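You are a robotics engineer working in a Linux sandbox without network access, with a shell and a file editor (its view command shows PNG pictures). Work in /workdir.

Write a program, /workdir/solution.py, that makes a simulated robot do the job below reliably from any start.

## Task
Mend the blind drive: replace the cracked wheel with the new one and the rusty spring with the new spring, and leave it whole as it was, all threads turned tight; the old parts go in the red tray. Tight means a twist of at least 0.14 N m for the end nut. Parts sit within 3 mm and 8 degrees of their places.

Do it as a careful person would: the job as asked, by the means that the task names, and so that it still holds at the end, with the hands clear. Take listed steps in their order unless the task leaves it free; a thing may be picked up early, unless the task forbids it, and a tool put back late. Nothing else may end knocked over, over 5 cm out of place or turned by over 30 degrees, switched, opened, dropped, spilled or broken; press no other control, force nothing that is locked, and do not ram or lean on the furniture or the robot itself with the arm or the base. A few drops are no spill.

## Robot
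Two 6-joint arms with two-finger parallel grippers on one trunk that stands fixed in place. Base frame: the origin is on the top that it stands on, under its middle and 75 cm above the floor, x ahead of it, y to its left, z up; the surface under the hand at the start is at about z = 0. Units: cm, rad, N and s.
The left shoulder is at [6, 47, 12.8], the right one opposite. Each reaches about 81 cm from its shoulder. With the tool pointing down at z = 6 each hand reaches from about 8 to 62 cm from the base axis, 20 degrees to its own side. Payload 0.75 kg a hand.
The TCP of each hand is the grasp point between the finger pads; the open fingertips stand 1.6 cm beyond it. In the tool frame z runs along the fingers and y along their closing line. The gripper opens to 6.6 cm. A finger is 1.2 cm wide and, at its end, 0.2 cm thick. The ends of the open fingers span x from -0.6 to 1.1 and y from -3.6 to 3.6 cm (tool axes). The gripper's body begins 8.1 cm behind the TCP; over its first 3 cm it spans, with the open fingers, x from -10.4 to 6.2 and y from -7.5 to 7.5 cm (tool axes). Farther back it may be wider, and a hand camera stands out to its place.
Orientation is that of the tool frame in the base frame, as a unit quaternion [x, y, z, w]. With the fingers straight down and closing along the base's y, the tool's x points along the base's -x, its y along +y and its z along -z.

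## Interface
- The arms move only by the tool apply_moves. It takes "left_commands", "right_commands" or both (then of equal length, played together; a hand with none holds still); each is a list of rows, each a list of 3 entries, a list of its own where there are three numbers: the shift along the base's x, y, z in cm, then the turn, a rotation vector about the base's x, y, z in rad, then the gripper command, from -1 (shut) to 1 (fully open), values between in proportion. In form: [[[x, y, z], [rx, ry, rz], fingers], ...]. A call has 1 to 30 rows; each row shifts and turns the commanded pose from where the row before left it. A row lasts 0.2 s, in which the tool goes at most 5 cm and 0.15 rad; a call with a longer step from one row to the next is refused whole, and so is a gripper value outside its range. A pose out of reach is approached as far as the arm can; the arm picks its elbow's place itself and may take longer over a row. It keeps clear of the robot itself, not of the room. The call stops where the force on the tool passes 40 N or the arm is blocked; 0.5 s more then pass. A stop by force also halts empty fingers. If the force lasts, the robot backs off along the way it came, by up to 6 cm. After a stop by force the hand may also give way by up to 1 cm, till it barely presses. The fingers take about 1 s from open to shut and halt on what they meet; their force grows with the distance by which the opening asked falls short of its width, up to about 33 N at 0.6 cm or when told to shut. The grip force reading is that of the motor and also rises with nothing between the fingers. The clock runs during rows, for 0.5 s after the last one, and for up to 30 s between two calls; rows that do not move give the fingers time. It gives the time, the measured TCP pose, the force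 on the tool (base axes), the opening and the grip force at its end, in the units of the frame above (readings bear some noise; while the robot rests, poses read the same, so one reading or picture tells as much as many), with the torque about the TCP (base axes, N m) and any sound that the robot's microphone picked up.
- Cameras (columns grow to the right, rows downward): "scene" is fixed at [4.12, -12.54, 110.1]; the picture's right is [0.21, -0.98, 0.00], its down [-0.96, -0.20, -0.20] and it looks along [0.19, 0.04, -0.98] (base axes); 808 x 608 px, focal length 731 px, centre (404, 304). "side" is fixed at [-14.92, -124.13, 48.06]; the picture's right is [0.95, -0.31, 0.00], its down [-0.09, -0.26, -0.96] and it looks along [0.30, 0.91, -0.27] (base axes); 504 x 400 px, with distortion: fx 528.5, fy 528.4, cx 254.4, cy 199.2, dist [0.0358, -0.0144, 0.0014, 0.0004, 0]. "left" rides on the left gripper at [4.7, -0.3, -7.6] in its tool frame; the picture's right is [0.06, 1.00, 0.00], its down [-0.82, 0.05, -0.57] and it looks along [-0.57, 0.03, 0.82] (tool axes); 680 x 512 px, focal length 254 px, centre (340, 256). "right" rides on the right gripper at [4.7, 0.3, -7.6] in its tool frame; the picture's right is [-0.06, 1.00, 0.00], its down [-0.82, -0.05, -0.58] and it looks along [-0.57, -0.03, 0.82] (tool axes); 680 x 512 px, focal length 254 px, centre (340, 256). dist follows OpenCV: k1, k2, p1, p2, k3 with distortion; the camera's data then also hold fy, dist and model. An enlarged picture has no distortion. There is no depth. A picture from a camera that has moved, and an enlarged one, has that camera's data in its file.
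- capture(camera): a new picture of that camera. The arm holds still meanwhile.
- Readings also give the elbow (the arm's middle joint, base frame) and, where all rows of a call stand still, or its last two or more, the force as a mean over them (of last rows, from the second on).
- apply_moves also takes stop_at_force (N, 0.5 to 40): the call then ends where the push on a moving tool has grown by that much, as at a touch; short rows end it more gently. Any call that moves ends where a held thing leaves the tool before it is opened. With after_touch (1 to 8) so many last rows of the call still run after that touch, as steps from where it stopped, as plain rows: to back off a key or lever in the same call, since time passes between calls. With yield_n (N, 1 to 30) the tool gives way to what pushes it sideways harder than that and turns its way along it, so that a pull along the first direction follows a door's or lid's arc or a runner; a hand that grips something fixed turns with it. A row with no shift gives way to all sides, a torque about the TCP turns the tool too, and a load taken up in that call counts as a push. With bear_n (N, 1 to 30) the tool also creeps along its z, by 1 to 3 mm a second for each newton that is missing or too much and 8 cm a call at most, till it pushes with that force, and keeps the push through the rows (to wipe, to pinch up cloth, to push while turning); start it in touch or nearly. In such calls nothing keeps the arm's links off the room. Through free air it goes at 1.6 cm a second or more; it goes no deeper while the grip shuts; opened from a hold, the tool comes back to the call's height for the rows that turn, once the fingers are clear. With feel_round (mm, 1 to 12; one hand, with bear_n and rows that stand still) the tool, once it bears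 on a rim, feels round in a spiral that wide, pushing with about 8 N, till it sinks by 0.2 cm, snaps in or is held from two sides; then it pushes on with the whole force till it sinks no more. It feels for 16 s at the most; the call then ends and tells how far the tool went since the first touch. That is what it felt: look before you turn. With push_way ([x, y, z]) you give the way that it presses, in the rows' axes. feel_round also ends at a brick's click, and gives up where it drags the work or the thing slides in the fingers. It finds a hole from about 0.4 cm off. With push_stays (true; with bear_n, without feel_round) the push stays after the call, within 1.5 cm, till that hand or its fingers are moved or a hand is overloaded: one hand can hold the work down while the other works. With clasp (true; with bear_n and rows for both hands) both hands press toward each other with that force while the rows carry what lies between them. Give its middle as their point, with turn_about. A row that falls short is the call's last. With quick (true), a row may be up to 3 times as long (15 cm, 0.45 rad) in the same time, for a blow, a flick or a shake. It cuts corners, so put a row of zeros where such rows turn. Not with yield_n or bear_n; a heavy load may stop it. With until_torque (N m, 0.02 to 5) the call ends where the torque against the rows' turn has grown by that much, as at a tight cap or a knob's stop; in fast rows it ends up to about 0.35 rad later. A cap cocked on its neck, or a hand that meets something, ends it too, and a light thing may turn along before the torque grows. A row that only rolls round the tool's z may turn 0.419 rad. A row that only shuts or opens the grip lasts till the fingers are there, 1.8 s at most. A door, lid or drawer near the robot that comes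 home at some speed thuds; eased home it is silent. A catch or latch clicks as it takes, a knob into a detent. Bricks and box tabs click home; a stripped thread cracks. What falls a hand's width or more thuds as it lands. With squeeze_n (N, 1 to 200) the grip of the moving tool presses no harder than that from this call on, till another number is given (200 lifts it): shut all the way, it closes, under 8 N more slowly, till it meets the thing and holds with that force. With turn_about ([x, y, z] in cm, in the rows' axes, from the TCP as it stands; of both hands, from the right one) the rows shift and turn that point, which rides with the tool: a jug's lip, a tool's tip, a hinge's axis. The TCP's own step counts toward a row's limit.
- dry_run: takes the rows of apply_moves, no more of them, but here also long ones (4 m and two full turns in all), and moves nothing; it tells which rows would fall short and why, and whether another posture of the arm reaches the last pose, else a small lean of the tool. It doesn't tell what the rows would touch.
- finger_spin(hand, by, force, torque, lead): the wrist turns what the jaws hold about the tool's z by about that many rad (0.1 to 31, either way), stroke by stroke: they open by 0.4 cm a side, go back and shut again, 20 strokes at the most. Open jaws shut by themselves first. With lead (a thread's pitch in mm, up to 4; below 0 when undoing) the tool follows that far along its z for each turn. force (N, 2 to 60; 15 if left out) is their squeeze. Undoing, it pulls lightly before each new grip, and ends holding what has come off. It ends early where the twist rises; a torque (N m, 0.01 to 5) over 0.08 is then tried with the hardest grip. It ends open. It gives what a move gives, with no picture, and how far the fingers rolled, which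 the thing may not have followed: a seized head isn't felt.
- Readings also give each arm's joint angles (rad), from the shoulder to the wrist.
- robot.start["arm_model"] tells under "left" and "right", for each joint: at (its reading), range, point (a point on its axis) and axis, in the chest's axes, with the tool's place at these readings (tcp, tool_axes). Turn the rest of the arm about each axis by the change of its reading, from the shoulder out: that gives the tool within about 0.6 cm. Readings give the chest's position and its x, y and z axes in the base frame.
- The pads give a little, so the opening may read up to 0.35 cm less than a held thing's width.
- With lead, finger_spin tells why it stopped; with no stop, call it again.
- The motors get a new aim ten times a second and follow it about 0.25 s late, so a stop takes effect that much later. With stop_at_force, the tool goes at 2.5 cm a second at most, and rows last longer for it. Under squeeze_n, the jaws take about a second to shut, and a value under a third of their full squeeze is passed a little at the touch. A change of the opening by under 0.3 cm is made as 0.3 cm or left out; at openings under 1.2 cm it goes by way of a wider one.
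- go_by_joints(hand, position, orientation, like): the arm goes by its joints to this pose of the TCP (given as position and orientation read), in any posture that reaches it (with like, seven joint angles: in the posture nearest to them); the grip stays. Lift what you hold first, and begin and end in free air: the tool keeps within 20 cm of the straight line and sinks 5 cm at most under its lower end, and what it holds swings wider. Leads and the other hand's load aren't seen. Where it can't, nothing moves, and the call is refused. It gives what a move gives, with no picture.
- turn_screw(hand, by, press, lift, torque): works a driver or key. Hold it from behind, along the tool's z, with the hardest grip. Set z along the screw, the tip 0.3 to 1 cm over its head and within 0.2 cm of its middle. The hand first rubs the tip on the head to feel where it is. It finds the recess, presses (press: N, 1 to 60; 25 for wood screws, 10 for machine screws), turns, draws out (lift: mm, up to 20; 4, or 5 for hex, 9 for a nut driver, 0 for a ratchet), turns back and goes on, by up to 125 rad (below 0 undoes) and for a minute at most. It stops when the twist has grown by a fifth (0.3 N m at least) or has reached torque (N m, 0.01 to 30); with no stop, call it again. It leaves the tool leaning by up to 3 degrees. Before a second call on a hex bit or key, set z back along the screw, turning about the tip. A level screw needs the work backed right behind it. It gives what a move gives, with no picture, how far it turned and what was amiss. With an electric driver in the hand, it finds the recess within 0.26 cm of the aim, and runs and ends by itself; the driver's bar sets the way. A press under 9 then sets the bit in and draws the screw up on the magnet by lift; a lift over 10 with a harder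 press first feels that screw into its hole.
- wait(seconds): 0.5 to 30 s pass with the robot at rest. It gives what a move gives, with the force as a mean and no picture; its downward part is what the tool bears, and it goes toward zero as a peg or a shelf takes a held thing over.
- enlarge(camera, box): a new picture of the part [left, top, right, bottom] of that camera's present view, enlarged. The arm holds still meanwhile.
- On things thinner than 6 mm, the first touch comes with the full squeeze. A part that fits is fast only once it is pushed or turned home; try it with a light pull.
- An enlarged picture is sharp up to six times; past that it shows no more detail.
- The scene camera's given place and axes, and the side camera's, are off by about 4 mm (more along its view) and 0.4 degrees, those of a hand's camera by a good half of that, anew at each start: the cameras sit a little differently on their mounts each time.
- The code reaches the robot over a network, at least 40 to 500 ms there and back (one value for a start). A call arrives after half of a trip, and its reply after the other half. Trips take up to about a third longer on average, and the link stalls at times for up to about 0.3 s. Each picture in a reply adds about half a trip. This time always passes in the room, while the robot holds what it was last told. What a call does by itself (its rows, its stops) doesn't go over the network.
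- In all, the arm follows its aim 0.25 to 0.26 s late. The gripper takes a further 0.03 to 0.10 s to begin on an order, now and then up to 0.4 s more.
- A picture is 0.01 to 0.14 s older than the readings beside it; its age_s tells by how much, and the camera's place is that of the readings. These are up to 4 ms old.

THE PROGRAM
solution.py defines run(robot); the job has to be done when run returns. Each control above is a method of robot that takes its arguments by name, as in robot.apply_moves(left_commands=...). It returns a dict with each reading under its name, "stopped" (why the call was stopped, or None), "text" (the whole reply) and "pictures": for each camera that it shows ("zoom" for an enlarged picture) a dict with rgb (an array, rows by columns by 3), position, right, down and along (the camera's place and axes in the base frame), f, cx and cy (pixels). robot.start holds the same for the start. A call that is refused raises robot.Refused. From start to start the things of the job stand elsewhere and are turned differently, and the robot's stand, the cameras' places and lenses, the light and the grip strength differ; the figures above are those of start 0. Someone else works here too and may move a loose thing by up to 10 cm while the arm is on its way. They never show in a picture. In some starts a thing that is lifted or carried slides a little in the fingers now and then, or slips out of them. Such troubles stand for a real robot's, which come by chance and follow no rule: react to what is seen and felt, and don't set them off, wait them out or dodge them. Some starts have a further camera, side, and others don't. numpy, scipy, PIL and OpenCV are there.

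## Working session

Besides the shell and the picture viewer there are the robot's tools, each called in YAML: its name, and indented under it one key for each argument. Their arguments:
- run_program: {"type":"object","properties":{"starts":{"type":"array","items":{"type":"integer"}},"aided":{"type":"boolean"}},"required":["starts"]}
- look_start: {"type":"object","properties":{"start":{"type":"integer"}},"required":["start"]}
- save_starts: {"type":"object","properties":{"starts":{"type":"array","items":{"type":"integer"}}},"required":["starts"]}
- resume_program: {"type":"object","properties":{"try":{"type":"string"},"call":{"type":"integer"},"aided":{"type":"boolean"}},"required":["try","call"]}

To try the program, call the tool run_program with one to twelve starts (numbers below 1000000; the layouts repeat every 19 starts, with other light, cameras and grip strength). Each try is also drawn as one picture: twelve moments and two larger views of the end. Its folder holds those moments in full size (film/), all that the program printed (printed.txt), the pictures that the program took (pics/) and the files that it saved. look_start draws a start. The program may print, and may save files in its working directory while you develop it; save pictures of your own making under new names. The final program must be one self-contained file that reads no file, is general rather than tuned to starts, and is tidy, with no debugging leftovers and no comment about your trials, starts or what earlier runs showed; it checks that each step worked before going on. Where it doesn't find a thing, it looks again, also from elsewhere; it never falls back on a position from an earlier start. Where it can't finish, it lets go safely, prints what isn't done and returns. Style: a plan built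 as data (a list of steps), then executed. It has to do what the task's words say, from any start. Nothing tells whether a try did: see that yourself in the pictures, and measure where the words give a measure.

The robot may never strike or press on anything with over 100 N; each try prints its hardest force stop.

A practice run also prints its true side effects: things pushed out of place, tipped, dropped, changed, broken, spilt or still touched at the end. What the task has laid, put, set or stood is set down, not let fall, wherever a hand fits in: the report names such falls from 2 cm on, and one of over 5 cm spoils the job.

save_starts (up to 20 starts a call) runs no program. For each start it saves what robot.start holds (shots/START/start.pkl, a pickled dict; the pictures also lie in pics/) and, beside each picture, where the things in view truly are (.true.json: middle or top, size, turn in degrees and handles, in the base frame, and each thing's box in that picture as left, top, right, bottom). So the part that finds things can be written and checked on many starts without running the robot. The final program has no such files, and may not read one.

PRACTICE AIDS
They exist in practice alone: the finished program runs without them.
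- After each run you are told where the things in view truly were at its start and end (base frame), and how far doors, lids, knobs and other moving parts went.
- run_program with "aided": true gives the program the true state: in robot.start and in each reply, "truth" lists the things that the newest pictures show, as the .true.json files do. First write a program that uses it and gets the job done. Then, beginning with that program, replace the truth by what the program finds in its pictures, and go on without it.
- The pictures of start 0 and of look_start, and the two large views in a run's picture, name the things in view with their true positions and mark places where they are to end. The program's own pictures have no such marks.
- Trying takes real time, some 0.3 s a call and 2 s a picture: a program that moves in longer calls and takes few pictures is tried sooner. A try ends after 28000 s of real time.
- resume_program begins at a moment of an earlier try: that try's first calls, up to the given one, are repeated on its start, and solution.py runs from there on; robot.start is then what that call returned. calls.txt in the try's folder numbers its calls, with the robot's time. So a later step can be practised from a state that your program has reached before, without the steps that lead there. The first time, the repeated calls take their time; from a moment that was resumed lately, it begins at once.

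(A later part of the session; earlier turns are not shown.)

View /workdir/tmp/m0.png

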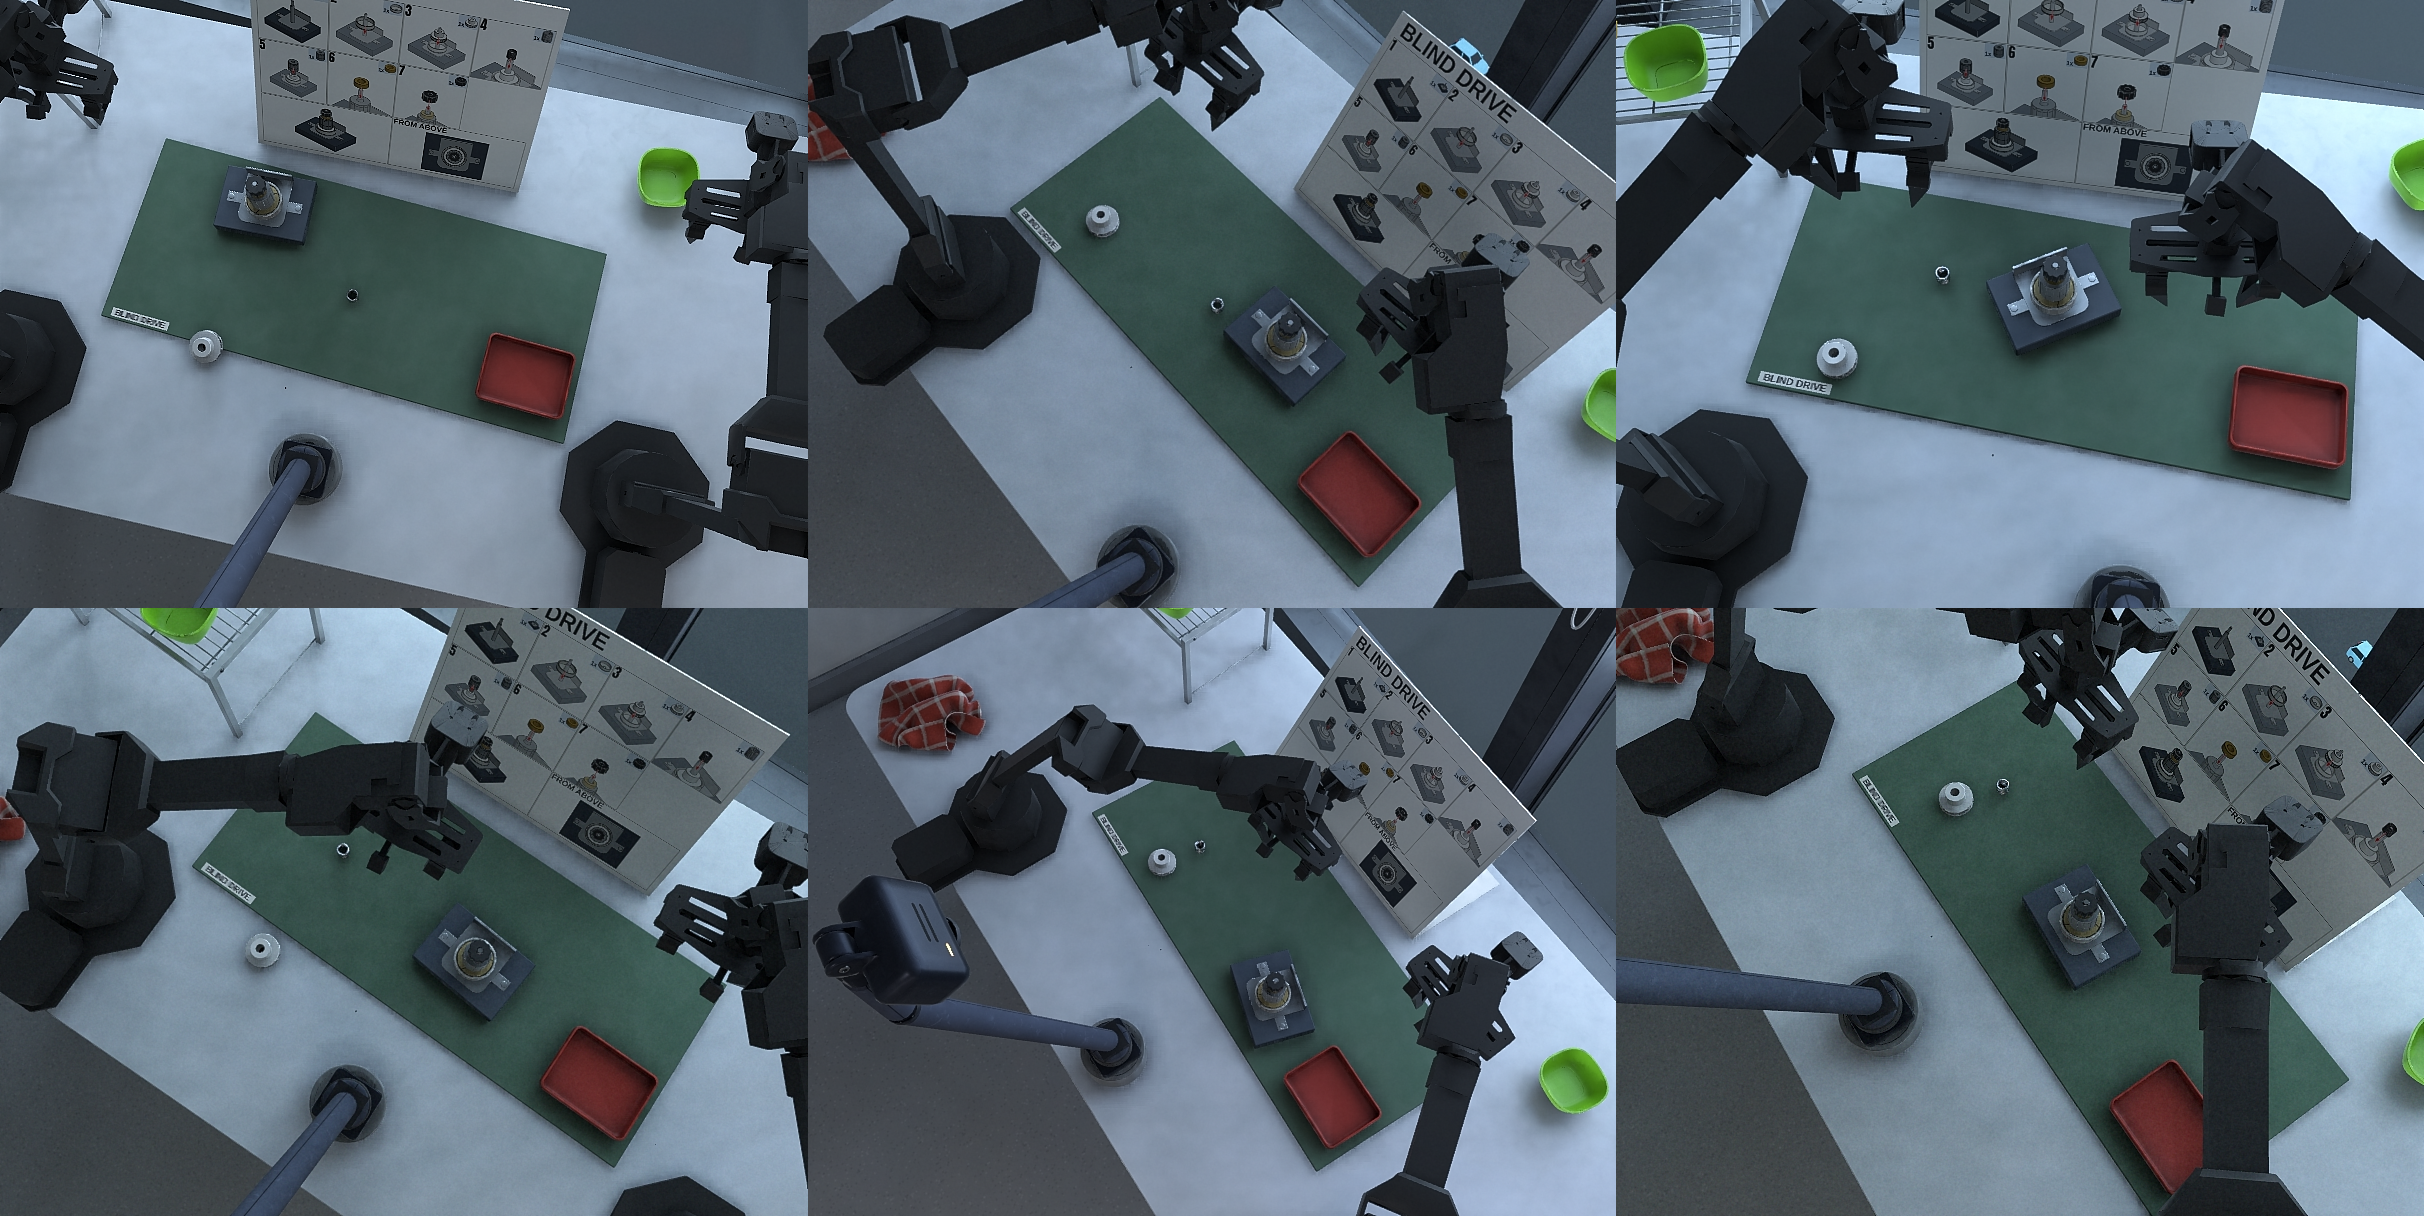

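View /workdir/tmp/m1.png

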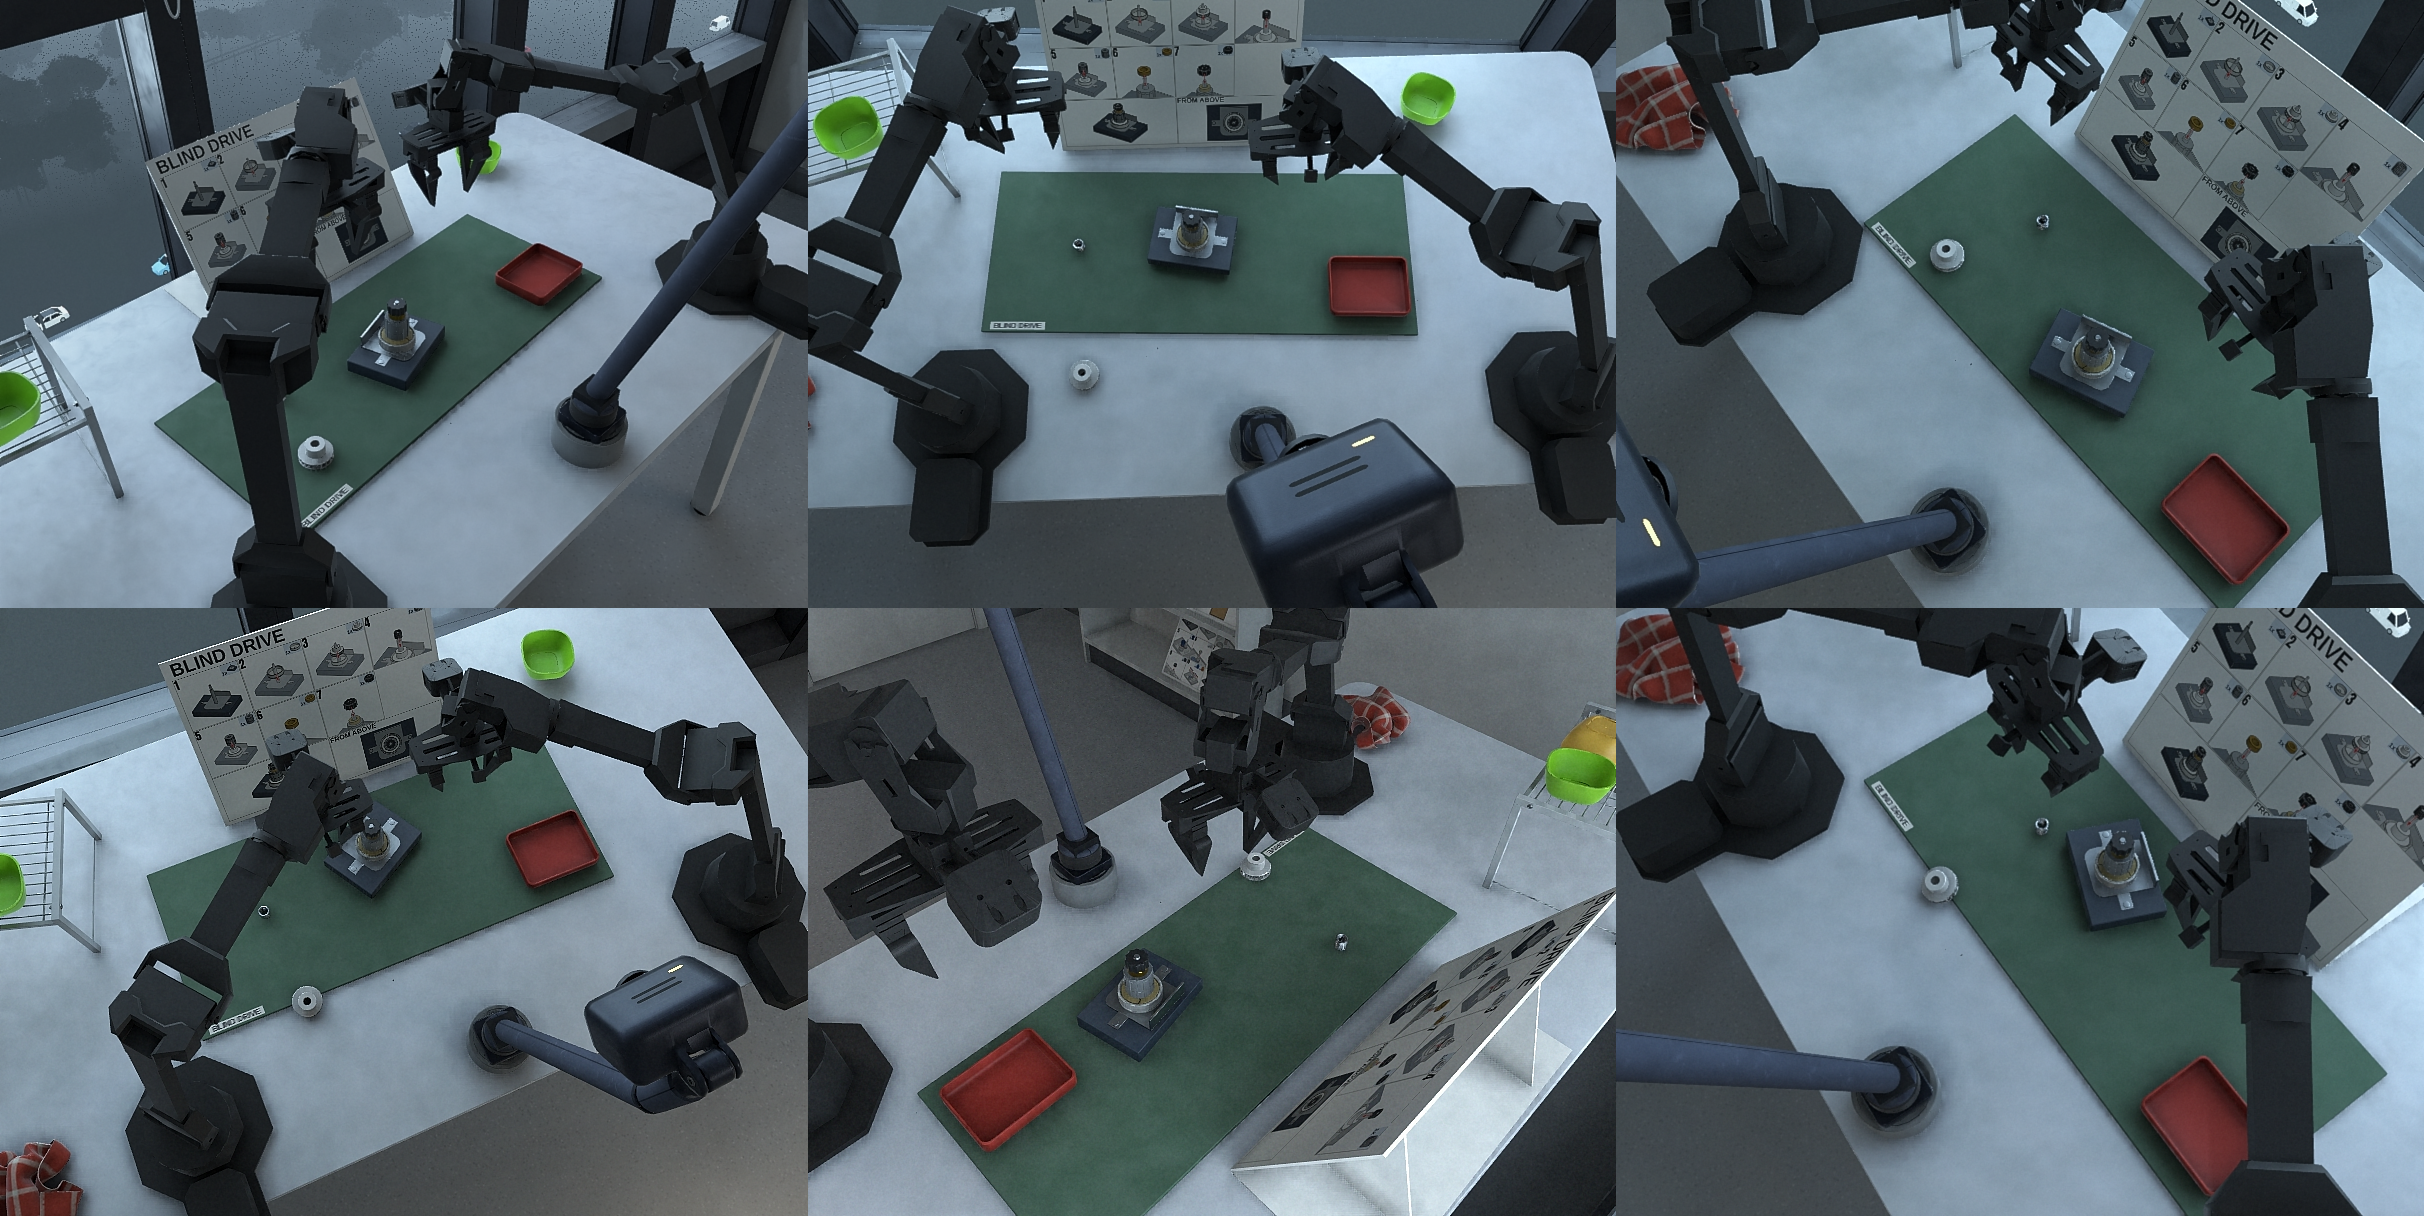

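View /workdir/tmp/m2.png

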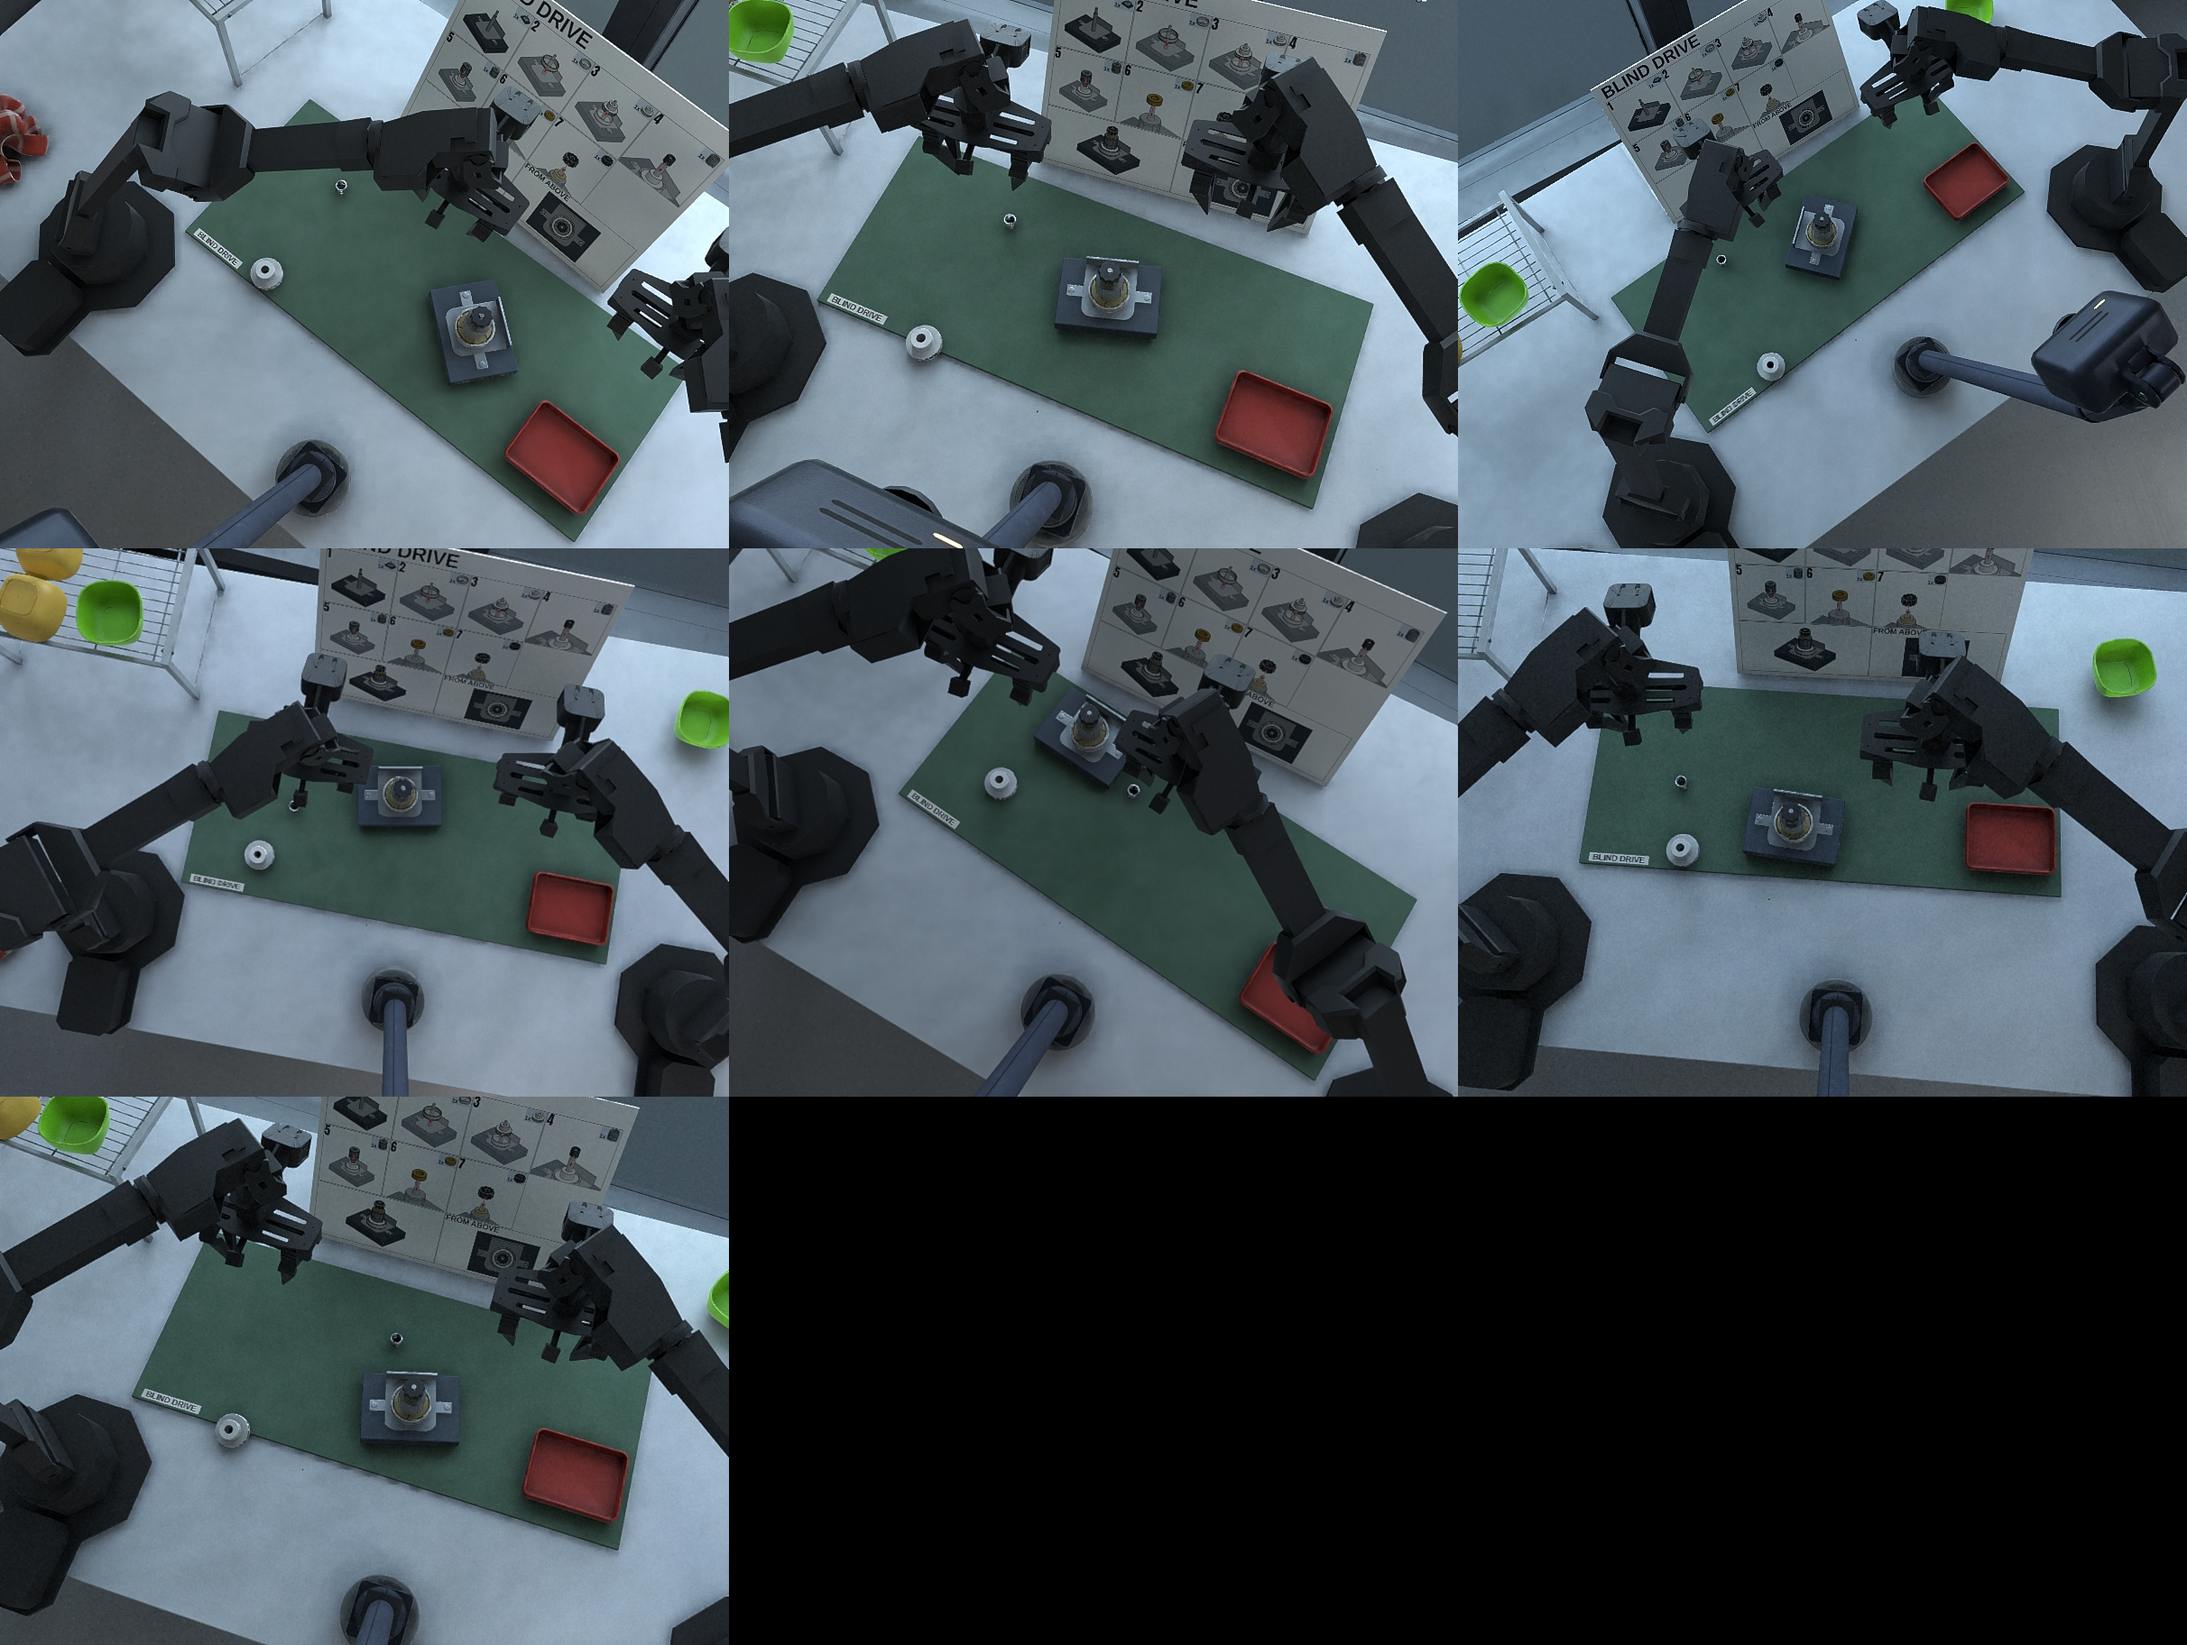

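```bash
cd /workdir; python3 -c "
import json,pickle
for i in range(19):
    t=json.load(open(f'shots/{i}/pics/000_scene.true.json'))['things']
    s=pickle.load(open(f'shots/{i}/start.pkl','rb'))
    print('==',i,list(s['pictures']),s['left_position'],s['right_position'],s['chest position'], s['pictures']['scene']['position'],s['pictures']['scene']['f'], s['arm_model']['left']['point'][0])
    for x in t:
        if 'centre' in x and x['name'] in ('blind bracket block','new wheel','new spring','red tray'): print('   ',x['name'],x['centre'],x['size'],x['yaw'],x['tilt'])
    print('   ',[ (x['name'],x['centre']) for x in t if 'centre' in x and x['name'] not in ('blind bracket block','new wheel','new spring','red tray','chain guard','tube adapter','brass collar','end nut','cracked wheel')])
"
```

```text
== 0 ['scene', 'right', 'left', 'side'] [37.95, 36.64, 23.38] [39.52, -46.98, 20.26] [0.0, -0.01, 12.8] [  4.12 -12.54 110.1 ] 731.0 [6.0, 47.0, -4.8]
    blind bracket block [37.3, 15.5, 5.8] [14.0, 10.0, 10.3] -89.0 0
    new wheel [13.9, 19.0, 1.8] [4.8, 4.8, 2.6] -159.0 14
    new spring [26.2, -0.7, 1.5] [1.8, 1.8, 1.8] 13.0 0
    red tray [19.6, -28.3, 1.7] [13.0, 10.0, 2.2] -93.0 0
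    [('square bowl', [48.3, 55.8, 17.1]), ('square bowl', [54.0, -44.1, 2.2]), ('wire rack', [52.0, 63.8, 8.6]), ('square bowl', [45.4, 68.5, 17.2]), ('square bowl', [54.8, 69.9, 17.1])]
== 1 ['scene', 'right', 'left', 'side'] [38.92, 32.7, 26.85] [34.93, -4.67, 23.18] [0.01, 0.01, 12.79] [ 5.35 -7.73 96.62] 727.1 [6.0, 47.0, -4.8]
    blind bracket block [33.2, 9.1, 5.8] [14.0, 10.0, 10.3] -89.0 0
    new wheel [26.6, 41.0, 1.9] [4.8, 4.8, 2.6] 154.0 0
    new spring [30.2, 19.5, 1.5] [1.8, 1.8, 1.8] 58.0 0
    red tray [26.6, -11.5, 1.7] [13.0, 10.0, 2.2] -89.0 0
    [('blind drive leaflet', [61.2, 5.3, 13.3]), ('green work board', [33.1, 16.6, 0.3]), ('square bowl', [51.1, 66.3, 17.1]), ('square bowl', [59.7, -26.7, 2.2])]
== 2 ['scene', 'right', 'left', 'side'] [31.17, 28.02, 31.61] [28.46, -3.02, 23.17] [-0.01, 0.0, 12.8] [-7.69  9.11 96.89] 835.2 [6.0, 47.0, -4.8]
    blind bracket block [35.8, 11.5, 5.8] [14.0, 10.0, 10.3] -60.0 0
    new wheel [24.5, 36.4, 1.9] [4.8, 4.8, 2.6] -25.0 0
    new spring [37.1, 25.7, 1.5] [1.8, 1.8, 1.8] 153.0 0
    red tray [24.4, -17.3, 1.7] [13.0, 10.0, 2.2] -93.0 0
    [('green work board', [33.1, 10.2, 0.3]), ('blind drive leaflet', [62.3, 10.6, 13.3]), ('square bowl', [52.4, 59.6, 17.1])]
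== 3 ['scene', 'right', 'left', 'side'] [27.29, 9.48, 27.94] [33.82, -24.51, 27.27] [0.0, -0.01, 12.79] [  6.    -4.22 104.74] 748.7 [6.0, 47.0, -4.8]
    blind bracket block [25.2, -4.0, 5.8] [14.0, 10.0, 10.3] -97.0 0
    new wheel [10.6, 21.8, 1.3] [4.8, 4.8, 2.6] 131.0 0
    new spring [28.8, 20.2, 1.5] [1.8, 1.8, 1.8] -161.0 0
    red tray [20.2, -26.7, 1.7] [13.0, 10.0, 2.2] -93.0 0
    [('green work board', [28.5, 1.0, 0.3]), ('blind drive leaflet', [57.2, 0.4, 13.3]), ('square bowl', [50.1, -49.4, 2.2])]
== 4 ['scene', 'right', 'left', 'side'] [34.87, 5.27, 23.14] [37.13, -26.75, 23.39] [-0.03, -0.01, 12.8] [ -5.71 -33.81 131.37] 835.2 [6.0, 47.0, -4.8]
    blind bracket block [25.7, -6.5, 5.8] [14.0, 10.0, 10.3] -108.0 0
    new wheel [24.4, 24.1, 1.9] [4.8, 4.8, 2.6] -180.0 0
    new spring [31.4, 22.8, 1.5] [1.8, 1.8, 1.8] -137.0 0
    red tray [24.1, -24.5, 1.7] [13.0, 10.0, 2.2] -93.0 0
    [('green work board', [32.6, 3.1, 0.3]), ('blind drive leaflet', [61.4, 9.5, 13.3]), ('square bowl', [55.6, -43.4, 2.2])]
== 5 ['scene', 'right', 'left', 'side'] [33.92, 9.94, 23.2] [31.27, -16.24, 23.35] [0.01, 0.01, 12.79] [  3.65 -25.95  96.98] 767.2 [6.0, 47.0, -4.8]
    blind bracket block [27.6, -4.0, 5.8] [14.0, 10.0, 10.3] -94.0 0
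    new wheel [23.9, 21.1, 1.9] [4.8, 4.8, 2.6] 177.0 0
    new spring [30.3, 19.0, 1.5] [1.8, 1.8, 1.8] -7.0 0
    red tray [22.3, -30.8, 1.7] [13.0, 10.0, 2.2] -89.0 0
    [('green work board', [29.0, -2.7, 0.3]), ('blind drive leaflet', [56.4, -2.7, 13.3]), ('square bowl', [54.7, -42.5, 2.2]), ('square bowl', [49.7, 49.0, 17.1])]
== 6 ['scene', 'right', 'left', 'side'] [28.69, 20.78, 28.1] [34.36, -7.46, 23.2] [-0.0, 0.0, 12.81] [-37.74  73.01  89.6 ] 835.2 [6.0, 47.0, -4.8]
    blind bracket block [31.1, 6.7, 5.8] [14.0, 10.0, 10.3] -71.0 0
    new wheel [24.1, 29.0, 1.9] [4.8, 4.8, 2.6] 69.0 0
    new spring [36.2, 25.8, 1.5] [1.8, 1.8, 1.8] 60.0 0
    red tray [27.5, -23.8, 1.7] [13.0, 10.0, 2.2] -86.0 0
    [('green work board', [32.6, 4.6, 0.3]), ('blind drive leaflet', [61.9, 2.7, 13.3]), ('square bowl', [43.5, 59.5, 17.1])]
== 7 ['scene', 'right', 'left', 'side'] [38.54, 31.87, 26.73] [34.52, -6.4, 23.14] [0.0, 0.0, 12.81] [-11.69   7.89 102.09] 647.8 [6.0, 47.0, -4.8]
    blind bracket block [34.0, 9.8, 5.8] [14.0, 10.0, 10.3] -101.0 0
    new wheel [11.5, 27.9, 1.3] [4.8, 4.8, 2.6] 134.0 0
    new spring [33.8, 29.3, 1.5] [1.8, 1.8, 1.8] -155.0 0
    red tray [24.7, -19.1, 1.7] [13.0, 10.0, 2.2] -92.0 0
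    [('green work board', [32.8, 8.6, 0.3]), ('square bowl', [47.0, 61.3, 17.1]), ('blind drive leaflet', [62.7, 12.0, 13.3]), ('wire rack', [49.6, 69.8, 8.6]), ('square bowl', [60.0, -33.3, 2.2])]
== 8 ['scene', 'right', 'left', 'side'] [39.31, 30.62, 23.34] [34.26, -8.02, 23.2] [0.01, -0.01, 12.8] [ -0.84 -14.81  98.03] 753.1 [6.0, 47.0, -4.8]
    blind bracket block [28.1, 5.5, 5.8] [14.0, 10.0, 10.3] -66.0 0
    new wheel [23.0, 31.0, 1.9] [4.8, 4.8, 2.6] -165.0 0
    new spring [37.0, 26.3, 1.5] [1.8, 1.8, 1.8] 28.0 0
    red tray [27.2, -20.1, 1.7] [13.0, 10.0, 2.2] -88.0 0
    [('green work board', [33.1, 8.1, 0.3]), ('blind drive leaflet', [61.6, 15.1, 13.3])]
== 9 ['scene', 'right', 'left', 'side'] [31.99, 15.04, 23.27] [34.17, -8.08, 23.16] [-0.01, 0.0, 12.8] [-14.87  23.42 130.29] 835.2 [6.0, 47.0, -4.8]
    blind bracket block [37.2, 5.3, 5.8] [14.0, 10.0, 10.3] -60.0 0
    new wheel [17.5, 24.9, 1.8] [4.8, 4.8, 2.6] 18.0 13
    new spring [34.1, 25.9, 1.5] [1.8, 1.8, 1.8] -161.0 0
    red tray [25.3, -21.9, 1.7] [13.0, 10.0, 2.2] -91.0 0
    [('green work board', [32.8, 5.9, 0.3]), ('blind drive leaflet', [60.5, 5.3, 13.3]), ('square bowl', [58.9, -37.7, 2.2])]
== 10 ['scene', 'right', 'left', 'side'] [28.64, 2.83, 23.17] [30.14, -29.07, 33.45] [0.02, -0.02, 12.79] [ 71.26 -41.14  76.28] 715.6 [6.0, 47.0, -4.8]
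    blind bracket block [24.2, -8.8, 5.8] [14.0, 10.0, 10.3] -77.0 0
    new wheel [16.0, 21.2, 1.9] [4.8, 4.8, 2.6] 41.0 0
    new spring [35.4, 18.5, 1.5] [1.8, 1.8, 1.8] -110.0 0
    red tray [23.2, -28.1, 1.7] [13.0, 10.0, 2.2] -88.0 0
    [('green work board', [29.3, 0.1, 0.3]), ('blind drive leaflet', [57.2, 5.3, 13.3]), ('square bowl', [54.9, -42.4, 2.2])]
== 11 ['scene', 'right', 'left', 'side'] [30.95, 17.05, 23.34] [33.63, -10.29, 23.22] [0.0, -0.0, 12.81] [  0.96 -24.77  98.62] 824.9 [6.0, 47.0, -4.8]
    blind bracket block [38.2, 8.9, 5.8] [14.0, 10.0, 10.3] -112.0 0
    new wheel [18.2, 20.6, 1.8] [4.8, 4.8, 2.6] -99.0 14
    new spring [34.3, 20.2, 1.5] [1.8, 1.8, 1.8] 105.0 0
    red tray [27.7, -22.9, 1.7] [13.0, 10.0, 2.2] -89.0 0
    [('green work board', [34.0, 5.2, 0.3]), ('blind drive leaflet', [61.8, 5.0, 13.3]), ('square bowl', [46.2, 58.4, 17.1])]
== 12 ['scene', 'right', 'left', 'side'] [34.64, 6.51, 23.13] [35.37, -22.16, 23.36] [-0.0, 0.01, 12.8] [  2.06  -7.31 102.41] 791.2 [6.0, 47.0, -4.8]
    blind bracket block [30.2, -4.4, 5.8] [14.0, 10.0, 10.3] -130.0 0
    new wheel [17.9, 24.8, 1.9] [4.8, 4.8, 2.6] 10.0 0
    new spring [35.8, 25.2, 1.5] [1.8, 1.8, 1.8] 88.0 0
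    red tray [23.8, -24.4, 1.7] [13.0, 10.0, 2.2] -89.0 0
    [('green work board', [30.5, 3.6, 0.3]), ('blind drive leaflet', [58.8, 4.2, 13.3]), ('square bowl', [59.1, -46.7, 2.2])]
== 13 ['scene', 'right', 'left', 'side'] [30.56, 17.83, 23.33] [33.29, -11.57, 26.82] [0.01, -0.01, 12.8] [-9.06 -8.96 98.03] 835.2 [6.0, 47.0, -4.8]
    blind bracket block [28.4, 2.1, 5.8] [14.0, 10.0, 10.3] -78.0 0
    new wheel [14.3, 23.8, 1.9] [4.8, 4.8, 2.6] 74.0 0
    new spring [35.2, 19.4, 1.5] [1.8, 1.8, 1.8] -128.0 0
    red tray [18.6, -23.5, 1.7] [13.0, 10.0, 2.2] -94.0 0
    [('green work board', [27.6, 3.9, 0.3]), ('blind drive leaflet', [56.8, -0.9, 13.3]), ('square bowl', [44.0, 57.8, 17.1])]
== 14 ['scene', 'right', 'left', 'side'] [32.77, 13.08, 23.23] [31.07, -16.73, 28.39] [-0.0, -0.01, 12.81] [ -9.    26.32 130.7 ] 835.2 [6.0, 47.0, -4.8]
    blind bracket block [29.3, 0.4, 5.8] [14.0, 10.0, 10.3] -49.0 0
    new wheel [15.0, 20.9, 1.9] [4.8, 4.8, 2.6] 161.0 0
    new spring [35.9, 17.6, 1.5] [1.8, 1.8, 1.8] -128.0 0
    red tray [23.0, -27.5, 1.7] [13.0, 10.0, 2.2] -87.0 0
    [('green work board', [28.6, 0.8, 0.3]), ('blind drive leaflet', [56.8, 0.0, 13.3]), ('square bowl', [45.3, 50.2, 17.1])]
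== 15 ['scene', 'right', 'left', 'side'] [30.92, 17.18, 23.35] [32.77, -12.98, 23.33] [-0.02, 0.01, 12.81] [ 17.33   8.3  103.28] 679.5 [6.0, 47.0, -4.8]
    blind bracket block [32.7, 4.4, 5.8] [14.0, 10.0, 10.3] -80.0 0
    new wheel [19.0, 25.7, 1.9] [4.8, 4.8, 2.6] 178.0 0
    new spring [28.0, 21.4, 1.5] [1.8, 1.8, 1.8] -167.0 0
    red tray [19.2, -26.3, 1.7] [13.0, 10.0, 2.2] -91.0 0
    [('green work board', [26.7, 1.6, 0.3]), ('blind drive leaflet', [57.1, 0.8, 13.3]), ('square bowl', [49.0, 50.3, 17.1]), ('square bowl', [54.0, -43.7, 2.2])]
== 16 ['scene', 'right', 'left', 'side'] [27.42, 22.51, 30.83] [28.79, -0.37, 23.16] [0.01, -0.0, 12.79] [ 3.08 -3.86 98.32] 756.2 [6.0, 47.0, -4.8]
    blind bracket block [37.0, 15.9, 5.8] [14.0, 10.0, 10.3] -96.0 0
    new wheel [24.3, 24.0, 1.9] [4.8, 4.8, 2.6] 27.0 0
    new spring [32.7, 6.0, 1.5] [1.8, 1.8, 1.8] -171.0 0
    red tray [17.5, -27.5, 1.7] [13.0, 10.0, 2.2] -95.0 0
    [('green work board', [27.1, -0.3, 0.3]), ('blind drive leaflet', [57.0, 2.2, 13.3]), ('square bowl', [44.8, 50.3, 17.1])]
== 17 ['scene', 'right', 'left', 'side'] [33.11, 25.51, 23.43] [27.91, -6.9, 25.34] [-0.01, -0.0, 12.79] [ 3.3   1.22 99.34] 746.0 [6.0, 47.0, -4.8]
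    blind bracket block [26.6, 8.3, 5.8] [14.0, 10.0, 10.3] -94.0 0
    new wheel [21.7, 24.6, 1.9] [4.8, 4.8, 2.6] 158.0 0
    new spring [32.1, 26.1, 1.5] [1.8, 1.8, 1.8] 166.0 0
    red tray [27.3, -23.8, 1.7] [13.0, 10.0, 2.2] -89.0 0
    [('green work board', [34.1, 4.3, 0.3]), ('blind drive leaflet', [61.6, -0.9, 13.3]), ('square bowl', [48.9, 60.7, 17.1])]
== 18 ['scene', 'right', 'left', 'side'] [33.28, 25.28, 23.4] [33.69, -9.99, 23.24] [0.01, 0.01, 12.8] [-5.39  0.31 99.03] 792.0 [6.0, 47.0, -4.8]
    blind bracket block [28.3, 4.1, 5.8] [14.0, 10.0, 10.3] -75.0 0
    new wheel [17.6, 27.4, 1.8] [4.8, 4.8, 2.6] -15.0 13
    new spring [38.2, 9.1, 1.5] [1.8, 1.8, 1.8] -161.0 0
    red tray [25.9, -20.4, 1.7] [13.0, 10.0, 2.2] -90.0 0
    [('green work board', [33.1, 7.6, 0.3]), ('blind drive leaflet', [62.2, 7.3, 13.3]), ('square bowl', [49.6, 60.5, 17.1]), ('square bowl', [59.1, -38.7, 2.2])]
```

```bash
cd /workdir; cat > solution.py <<'E'
import numpy as np
from PIL import Image
def proj(p,X):
    d=np.array(X)-p['position']; z=d@p['along']
    return p['cx']+p['f']*(d@p['right'])/z, p['cy']+p['f']*(d@p['down'])/z
def run(robot):
    s=robot.start
    print(s.keys())
    for t in s['truth']: print(t)
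    sc=s['pictures']['scene']
    for i,box in enumerate([[250,0,410,120],[400,0,560,120],[250,80,410,200],[400,80,560,200],[205,160,325,250],[325,275,380,315],[175,320,240,370]]):
        r=robot.enlarge(camera='scene',box=box)
        print(r.keys(), r['pictures'].keys(), {k:v for k,v in r['pictures']['zoom'].items() if k!='rgb'}, r['pictures']['zoom']['rgb'].shape)
    r=robot.enlarge(camera='side',box=[240,165,320,230])
    r=robot.enlarge(camera='side',box=[310,130,420,270])
    r=robot.enlarge(camera='left',box=[0,50,200,200])
    print(r['text'])
    print(r['truth'])
    print([m for m in dir(robot) if not m.startswith('_')])
E
```

```text
(no output)
```

run_program:
  starts: [0]
  aided: true

```text
start 0: the program ran to its end; ended at 2 s after 10 calls; force stops 0; side effects: none; picture: runs/002_start0/film.png
truly, at the start (base frame, cm): blind bracket block middle [37.3, 15.5, 5.8], turned -89.0 degrees; chain guard middle [37.3, 15.5, 3.9], turned -89.0 degrees; new wheel middle [13.9, 19.0, 1.8], turned -159.0 degrees; new spring middle [26.2, -0.7, 1.5], turned 13.0 degrees; tube adapter middle [37.3, 15.5, 6.5], turned -89.0 degrees; brass collar middle [37.3, 15.5, 8.8], turned -89.0 degrees; end nut middle [37.3, 15.5, 10.0], turned -89.0 degrees; cracked wheel middle [37.3, 15.5, 4.7], turned -89.0 degrees; red tray top [19.6, -28.3, 1.0], turned -93.0 degrees; square bowl middle [48.3, 55.8, 17.1], turned -68.0 degrees; square bowl middle [54.0, -44.1, 2.2], turned -82.0 degrees; wire rack middle [52.0, 63.8, 8.6], turned -80.0 degrees; square bowl middle [45.4, 68.5, 17.2], turned -86.0 degrees; red tray middle [19.6, -28.3, 1.7], turned -93.0 degrees; square bowl middle [54.8, 69.9, 17.1], turned -71.0 degrees
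truly, at the end (base frame, cm): blind bracket block middle [37.3, 15.5, 5.8], turned -89.0 degrees; chain guard middle [37.3, 15.5, 3.9], turned -89.0 degrees; new wheel middle [13.9, 19.0, 1.8], turned -159.0 degrees; new spring middle [26.2, -0.7, 1.5], turned 13.0 degrees; tube adapter middle [37.3, 15.5, 6.5], turned -89.0 degrees; brass collar middle [37.3, 15.5, 8.8], turned -89.0 degrees; end nut middle [37.3, 15.5, 10.0], turned -89.0 degrees; cracked wheel middle [37.3, 15.5, 4.7], turned -89.0 degrees; red tray top [19.6, -28.3, 1.0], turned -93.0 degrees; square bowl middle [48.3, 55.8, 17.1], turned -68.0 degrees; square bowl middle [54.0, -44.1, 2.2], turned -82.0 degrees; wire rack middle [52.0, 63.8, 8.6], turned -80.0 degrees; square bowl middle [45.4, 68.5, 17.2], turned -86.0 degrees; red tray middle [19.6, -28.3, 1.7], turned -93.0 degrees; square bowl middle [54.8, 69.9, 17.1], turned -71.0 degrees
0.1993]), 'along': array([ 0.1949,  0.0416, -0.9799]), 'f': 10739.5, 'cx': 1160.6, 'cy': 436.2, 'age_s': 0.018} (608, 808, 3)
dict_keys(['stopped', 'text', '12.16 times; it has an f, cx and cy of its own', 'truth', 'pictures']) dict_keys(['zoom']) {'position': array([  4.12, -12.54, 110.1 ]), 'right': array([ 0.2088, -0.978 ,  0.    ]), 'down': array([-0.9583, -0.2046, -0.1993]), 'along': array([ 0.1949,  0.0416, -0.9799]), 'f': 8889.3, 'cx': 2793.4, 'cy': -194.6, 'age_s': 0.015} (608, 808, 3)
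3.40 times; it has an f, cx and cy of its own
[{'name': 'blind bracket block', 'centre': [37.3, 15.5, 5.8], 'size': [14.0, 10.0, 10.3], 'yaw': -89.0, 'tilt': 0, 'foot_top_z': [0.6, 10.9]}, {'name': 'chain guard', 'centre': [37.3, 15.5, 3.9], 'size': [5.7, 5.7, 1.5], 'yaw': -89.0, 'tilt': 0, 'foot_top_z': [3.1, 4.6]}, {'name': 'new wheel', 'centre': [13.9, 19.0, 1.8], 'size': [4.8, 4.8, 2.6], 'yaw': -159.0, 'tilt': 14, 'foot_top_z': [-0.2, 3.8]}, {'name': 'new spring', 'centre': [26.2, -0.7, 1.5], 'size': [1.8, 1.8, 1.8], 'yaw': 13.0, 'tilt': 0, 'foot_top_z': [0.6, 2.4]}, {'name': 'tube adapter', 'centre': [37.3, 15.5, 6.5], 'size': [3.6, 3.6, 3.6], 'yaw': -89.0, 'tilt': 0, 'foot_top_z': [4.8, 8.3]}, {'name': 'brass collar', 'centre': [37.3, 15.5, 8.8], 'size': [2.6, 2.6, 0.9], 'yaw': -89.0, 'tilt': 0, 'foot_top_z': [8.3, 9.2]}, {'name': 'end nut', 'centre': [37.3, 15.5, 10.0], 'size': [2.9, 2.9, 1.4], 'yaw': -89.0, 'tilt': 0, 'foot_top_z': [9.3, 10.7]}, {'name': 'cracked wheel', 'centre': [37.3, 15.5, 4.7], 'size': [4.8, 4.8, 2.6], 'yaw': -89.0, 'tilt': 0, 'foot_top_z': [3.4, 6.0]}, {'name': 'red tray', 'top': [19.6, -28.3, 1.0], 'size': [12.2, 9.2], 'yaw': -93.0}, {'name': 'square bowl', 'centre': [48.3, 55.8, 17.1], 'size': [9.4, 9.4, 4.4], 'yaw': -68.0, 'tilt': 0, 'foot_top_z': [14.9, 19.3]}, {'name': 'square bowl', 'centre': [54.0, -44.1, 2.2], 'size': [9.4, 9.4, 4.4], 'yaw': -82.0, 'tilt': 0, 'foot_top_z': [0.0, 4.4]}, {'name': 'wire rack', 'centre': [52.0, 63.8, 8.6], 'size': [33.0, 21.1, 17.1], 'yaw': -80.0, 'tilt': 0, 'foot_top_z': [0.0, 17.1]}, {'name': 'square bowl', 'centre': [45.4, 68.5, 17.2], 'size': [9.4, 9.4, 4.4], 'yaw': -86.0, 'tilt': 179, 'foot_top_z': [14.9, 19.5]}, {'name': 'red tray', 'centre': [19.6, -28.3, 1.7], 'size': [13.0, 10.0, 2.2], 'yaw': -93.0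, 'tilt': 0, 'foot_top_z': [0.6, 2.8]}, {'name': 'square bowl', 'centre': [54.8, 69.9, 17.1], 'size': [9.4, 9.4, 4.4], 'yaw': -71.0, 'tilt': 180, 'foot_top_z': [14.9, 19.3]}]
['Refused', 'start']
```

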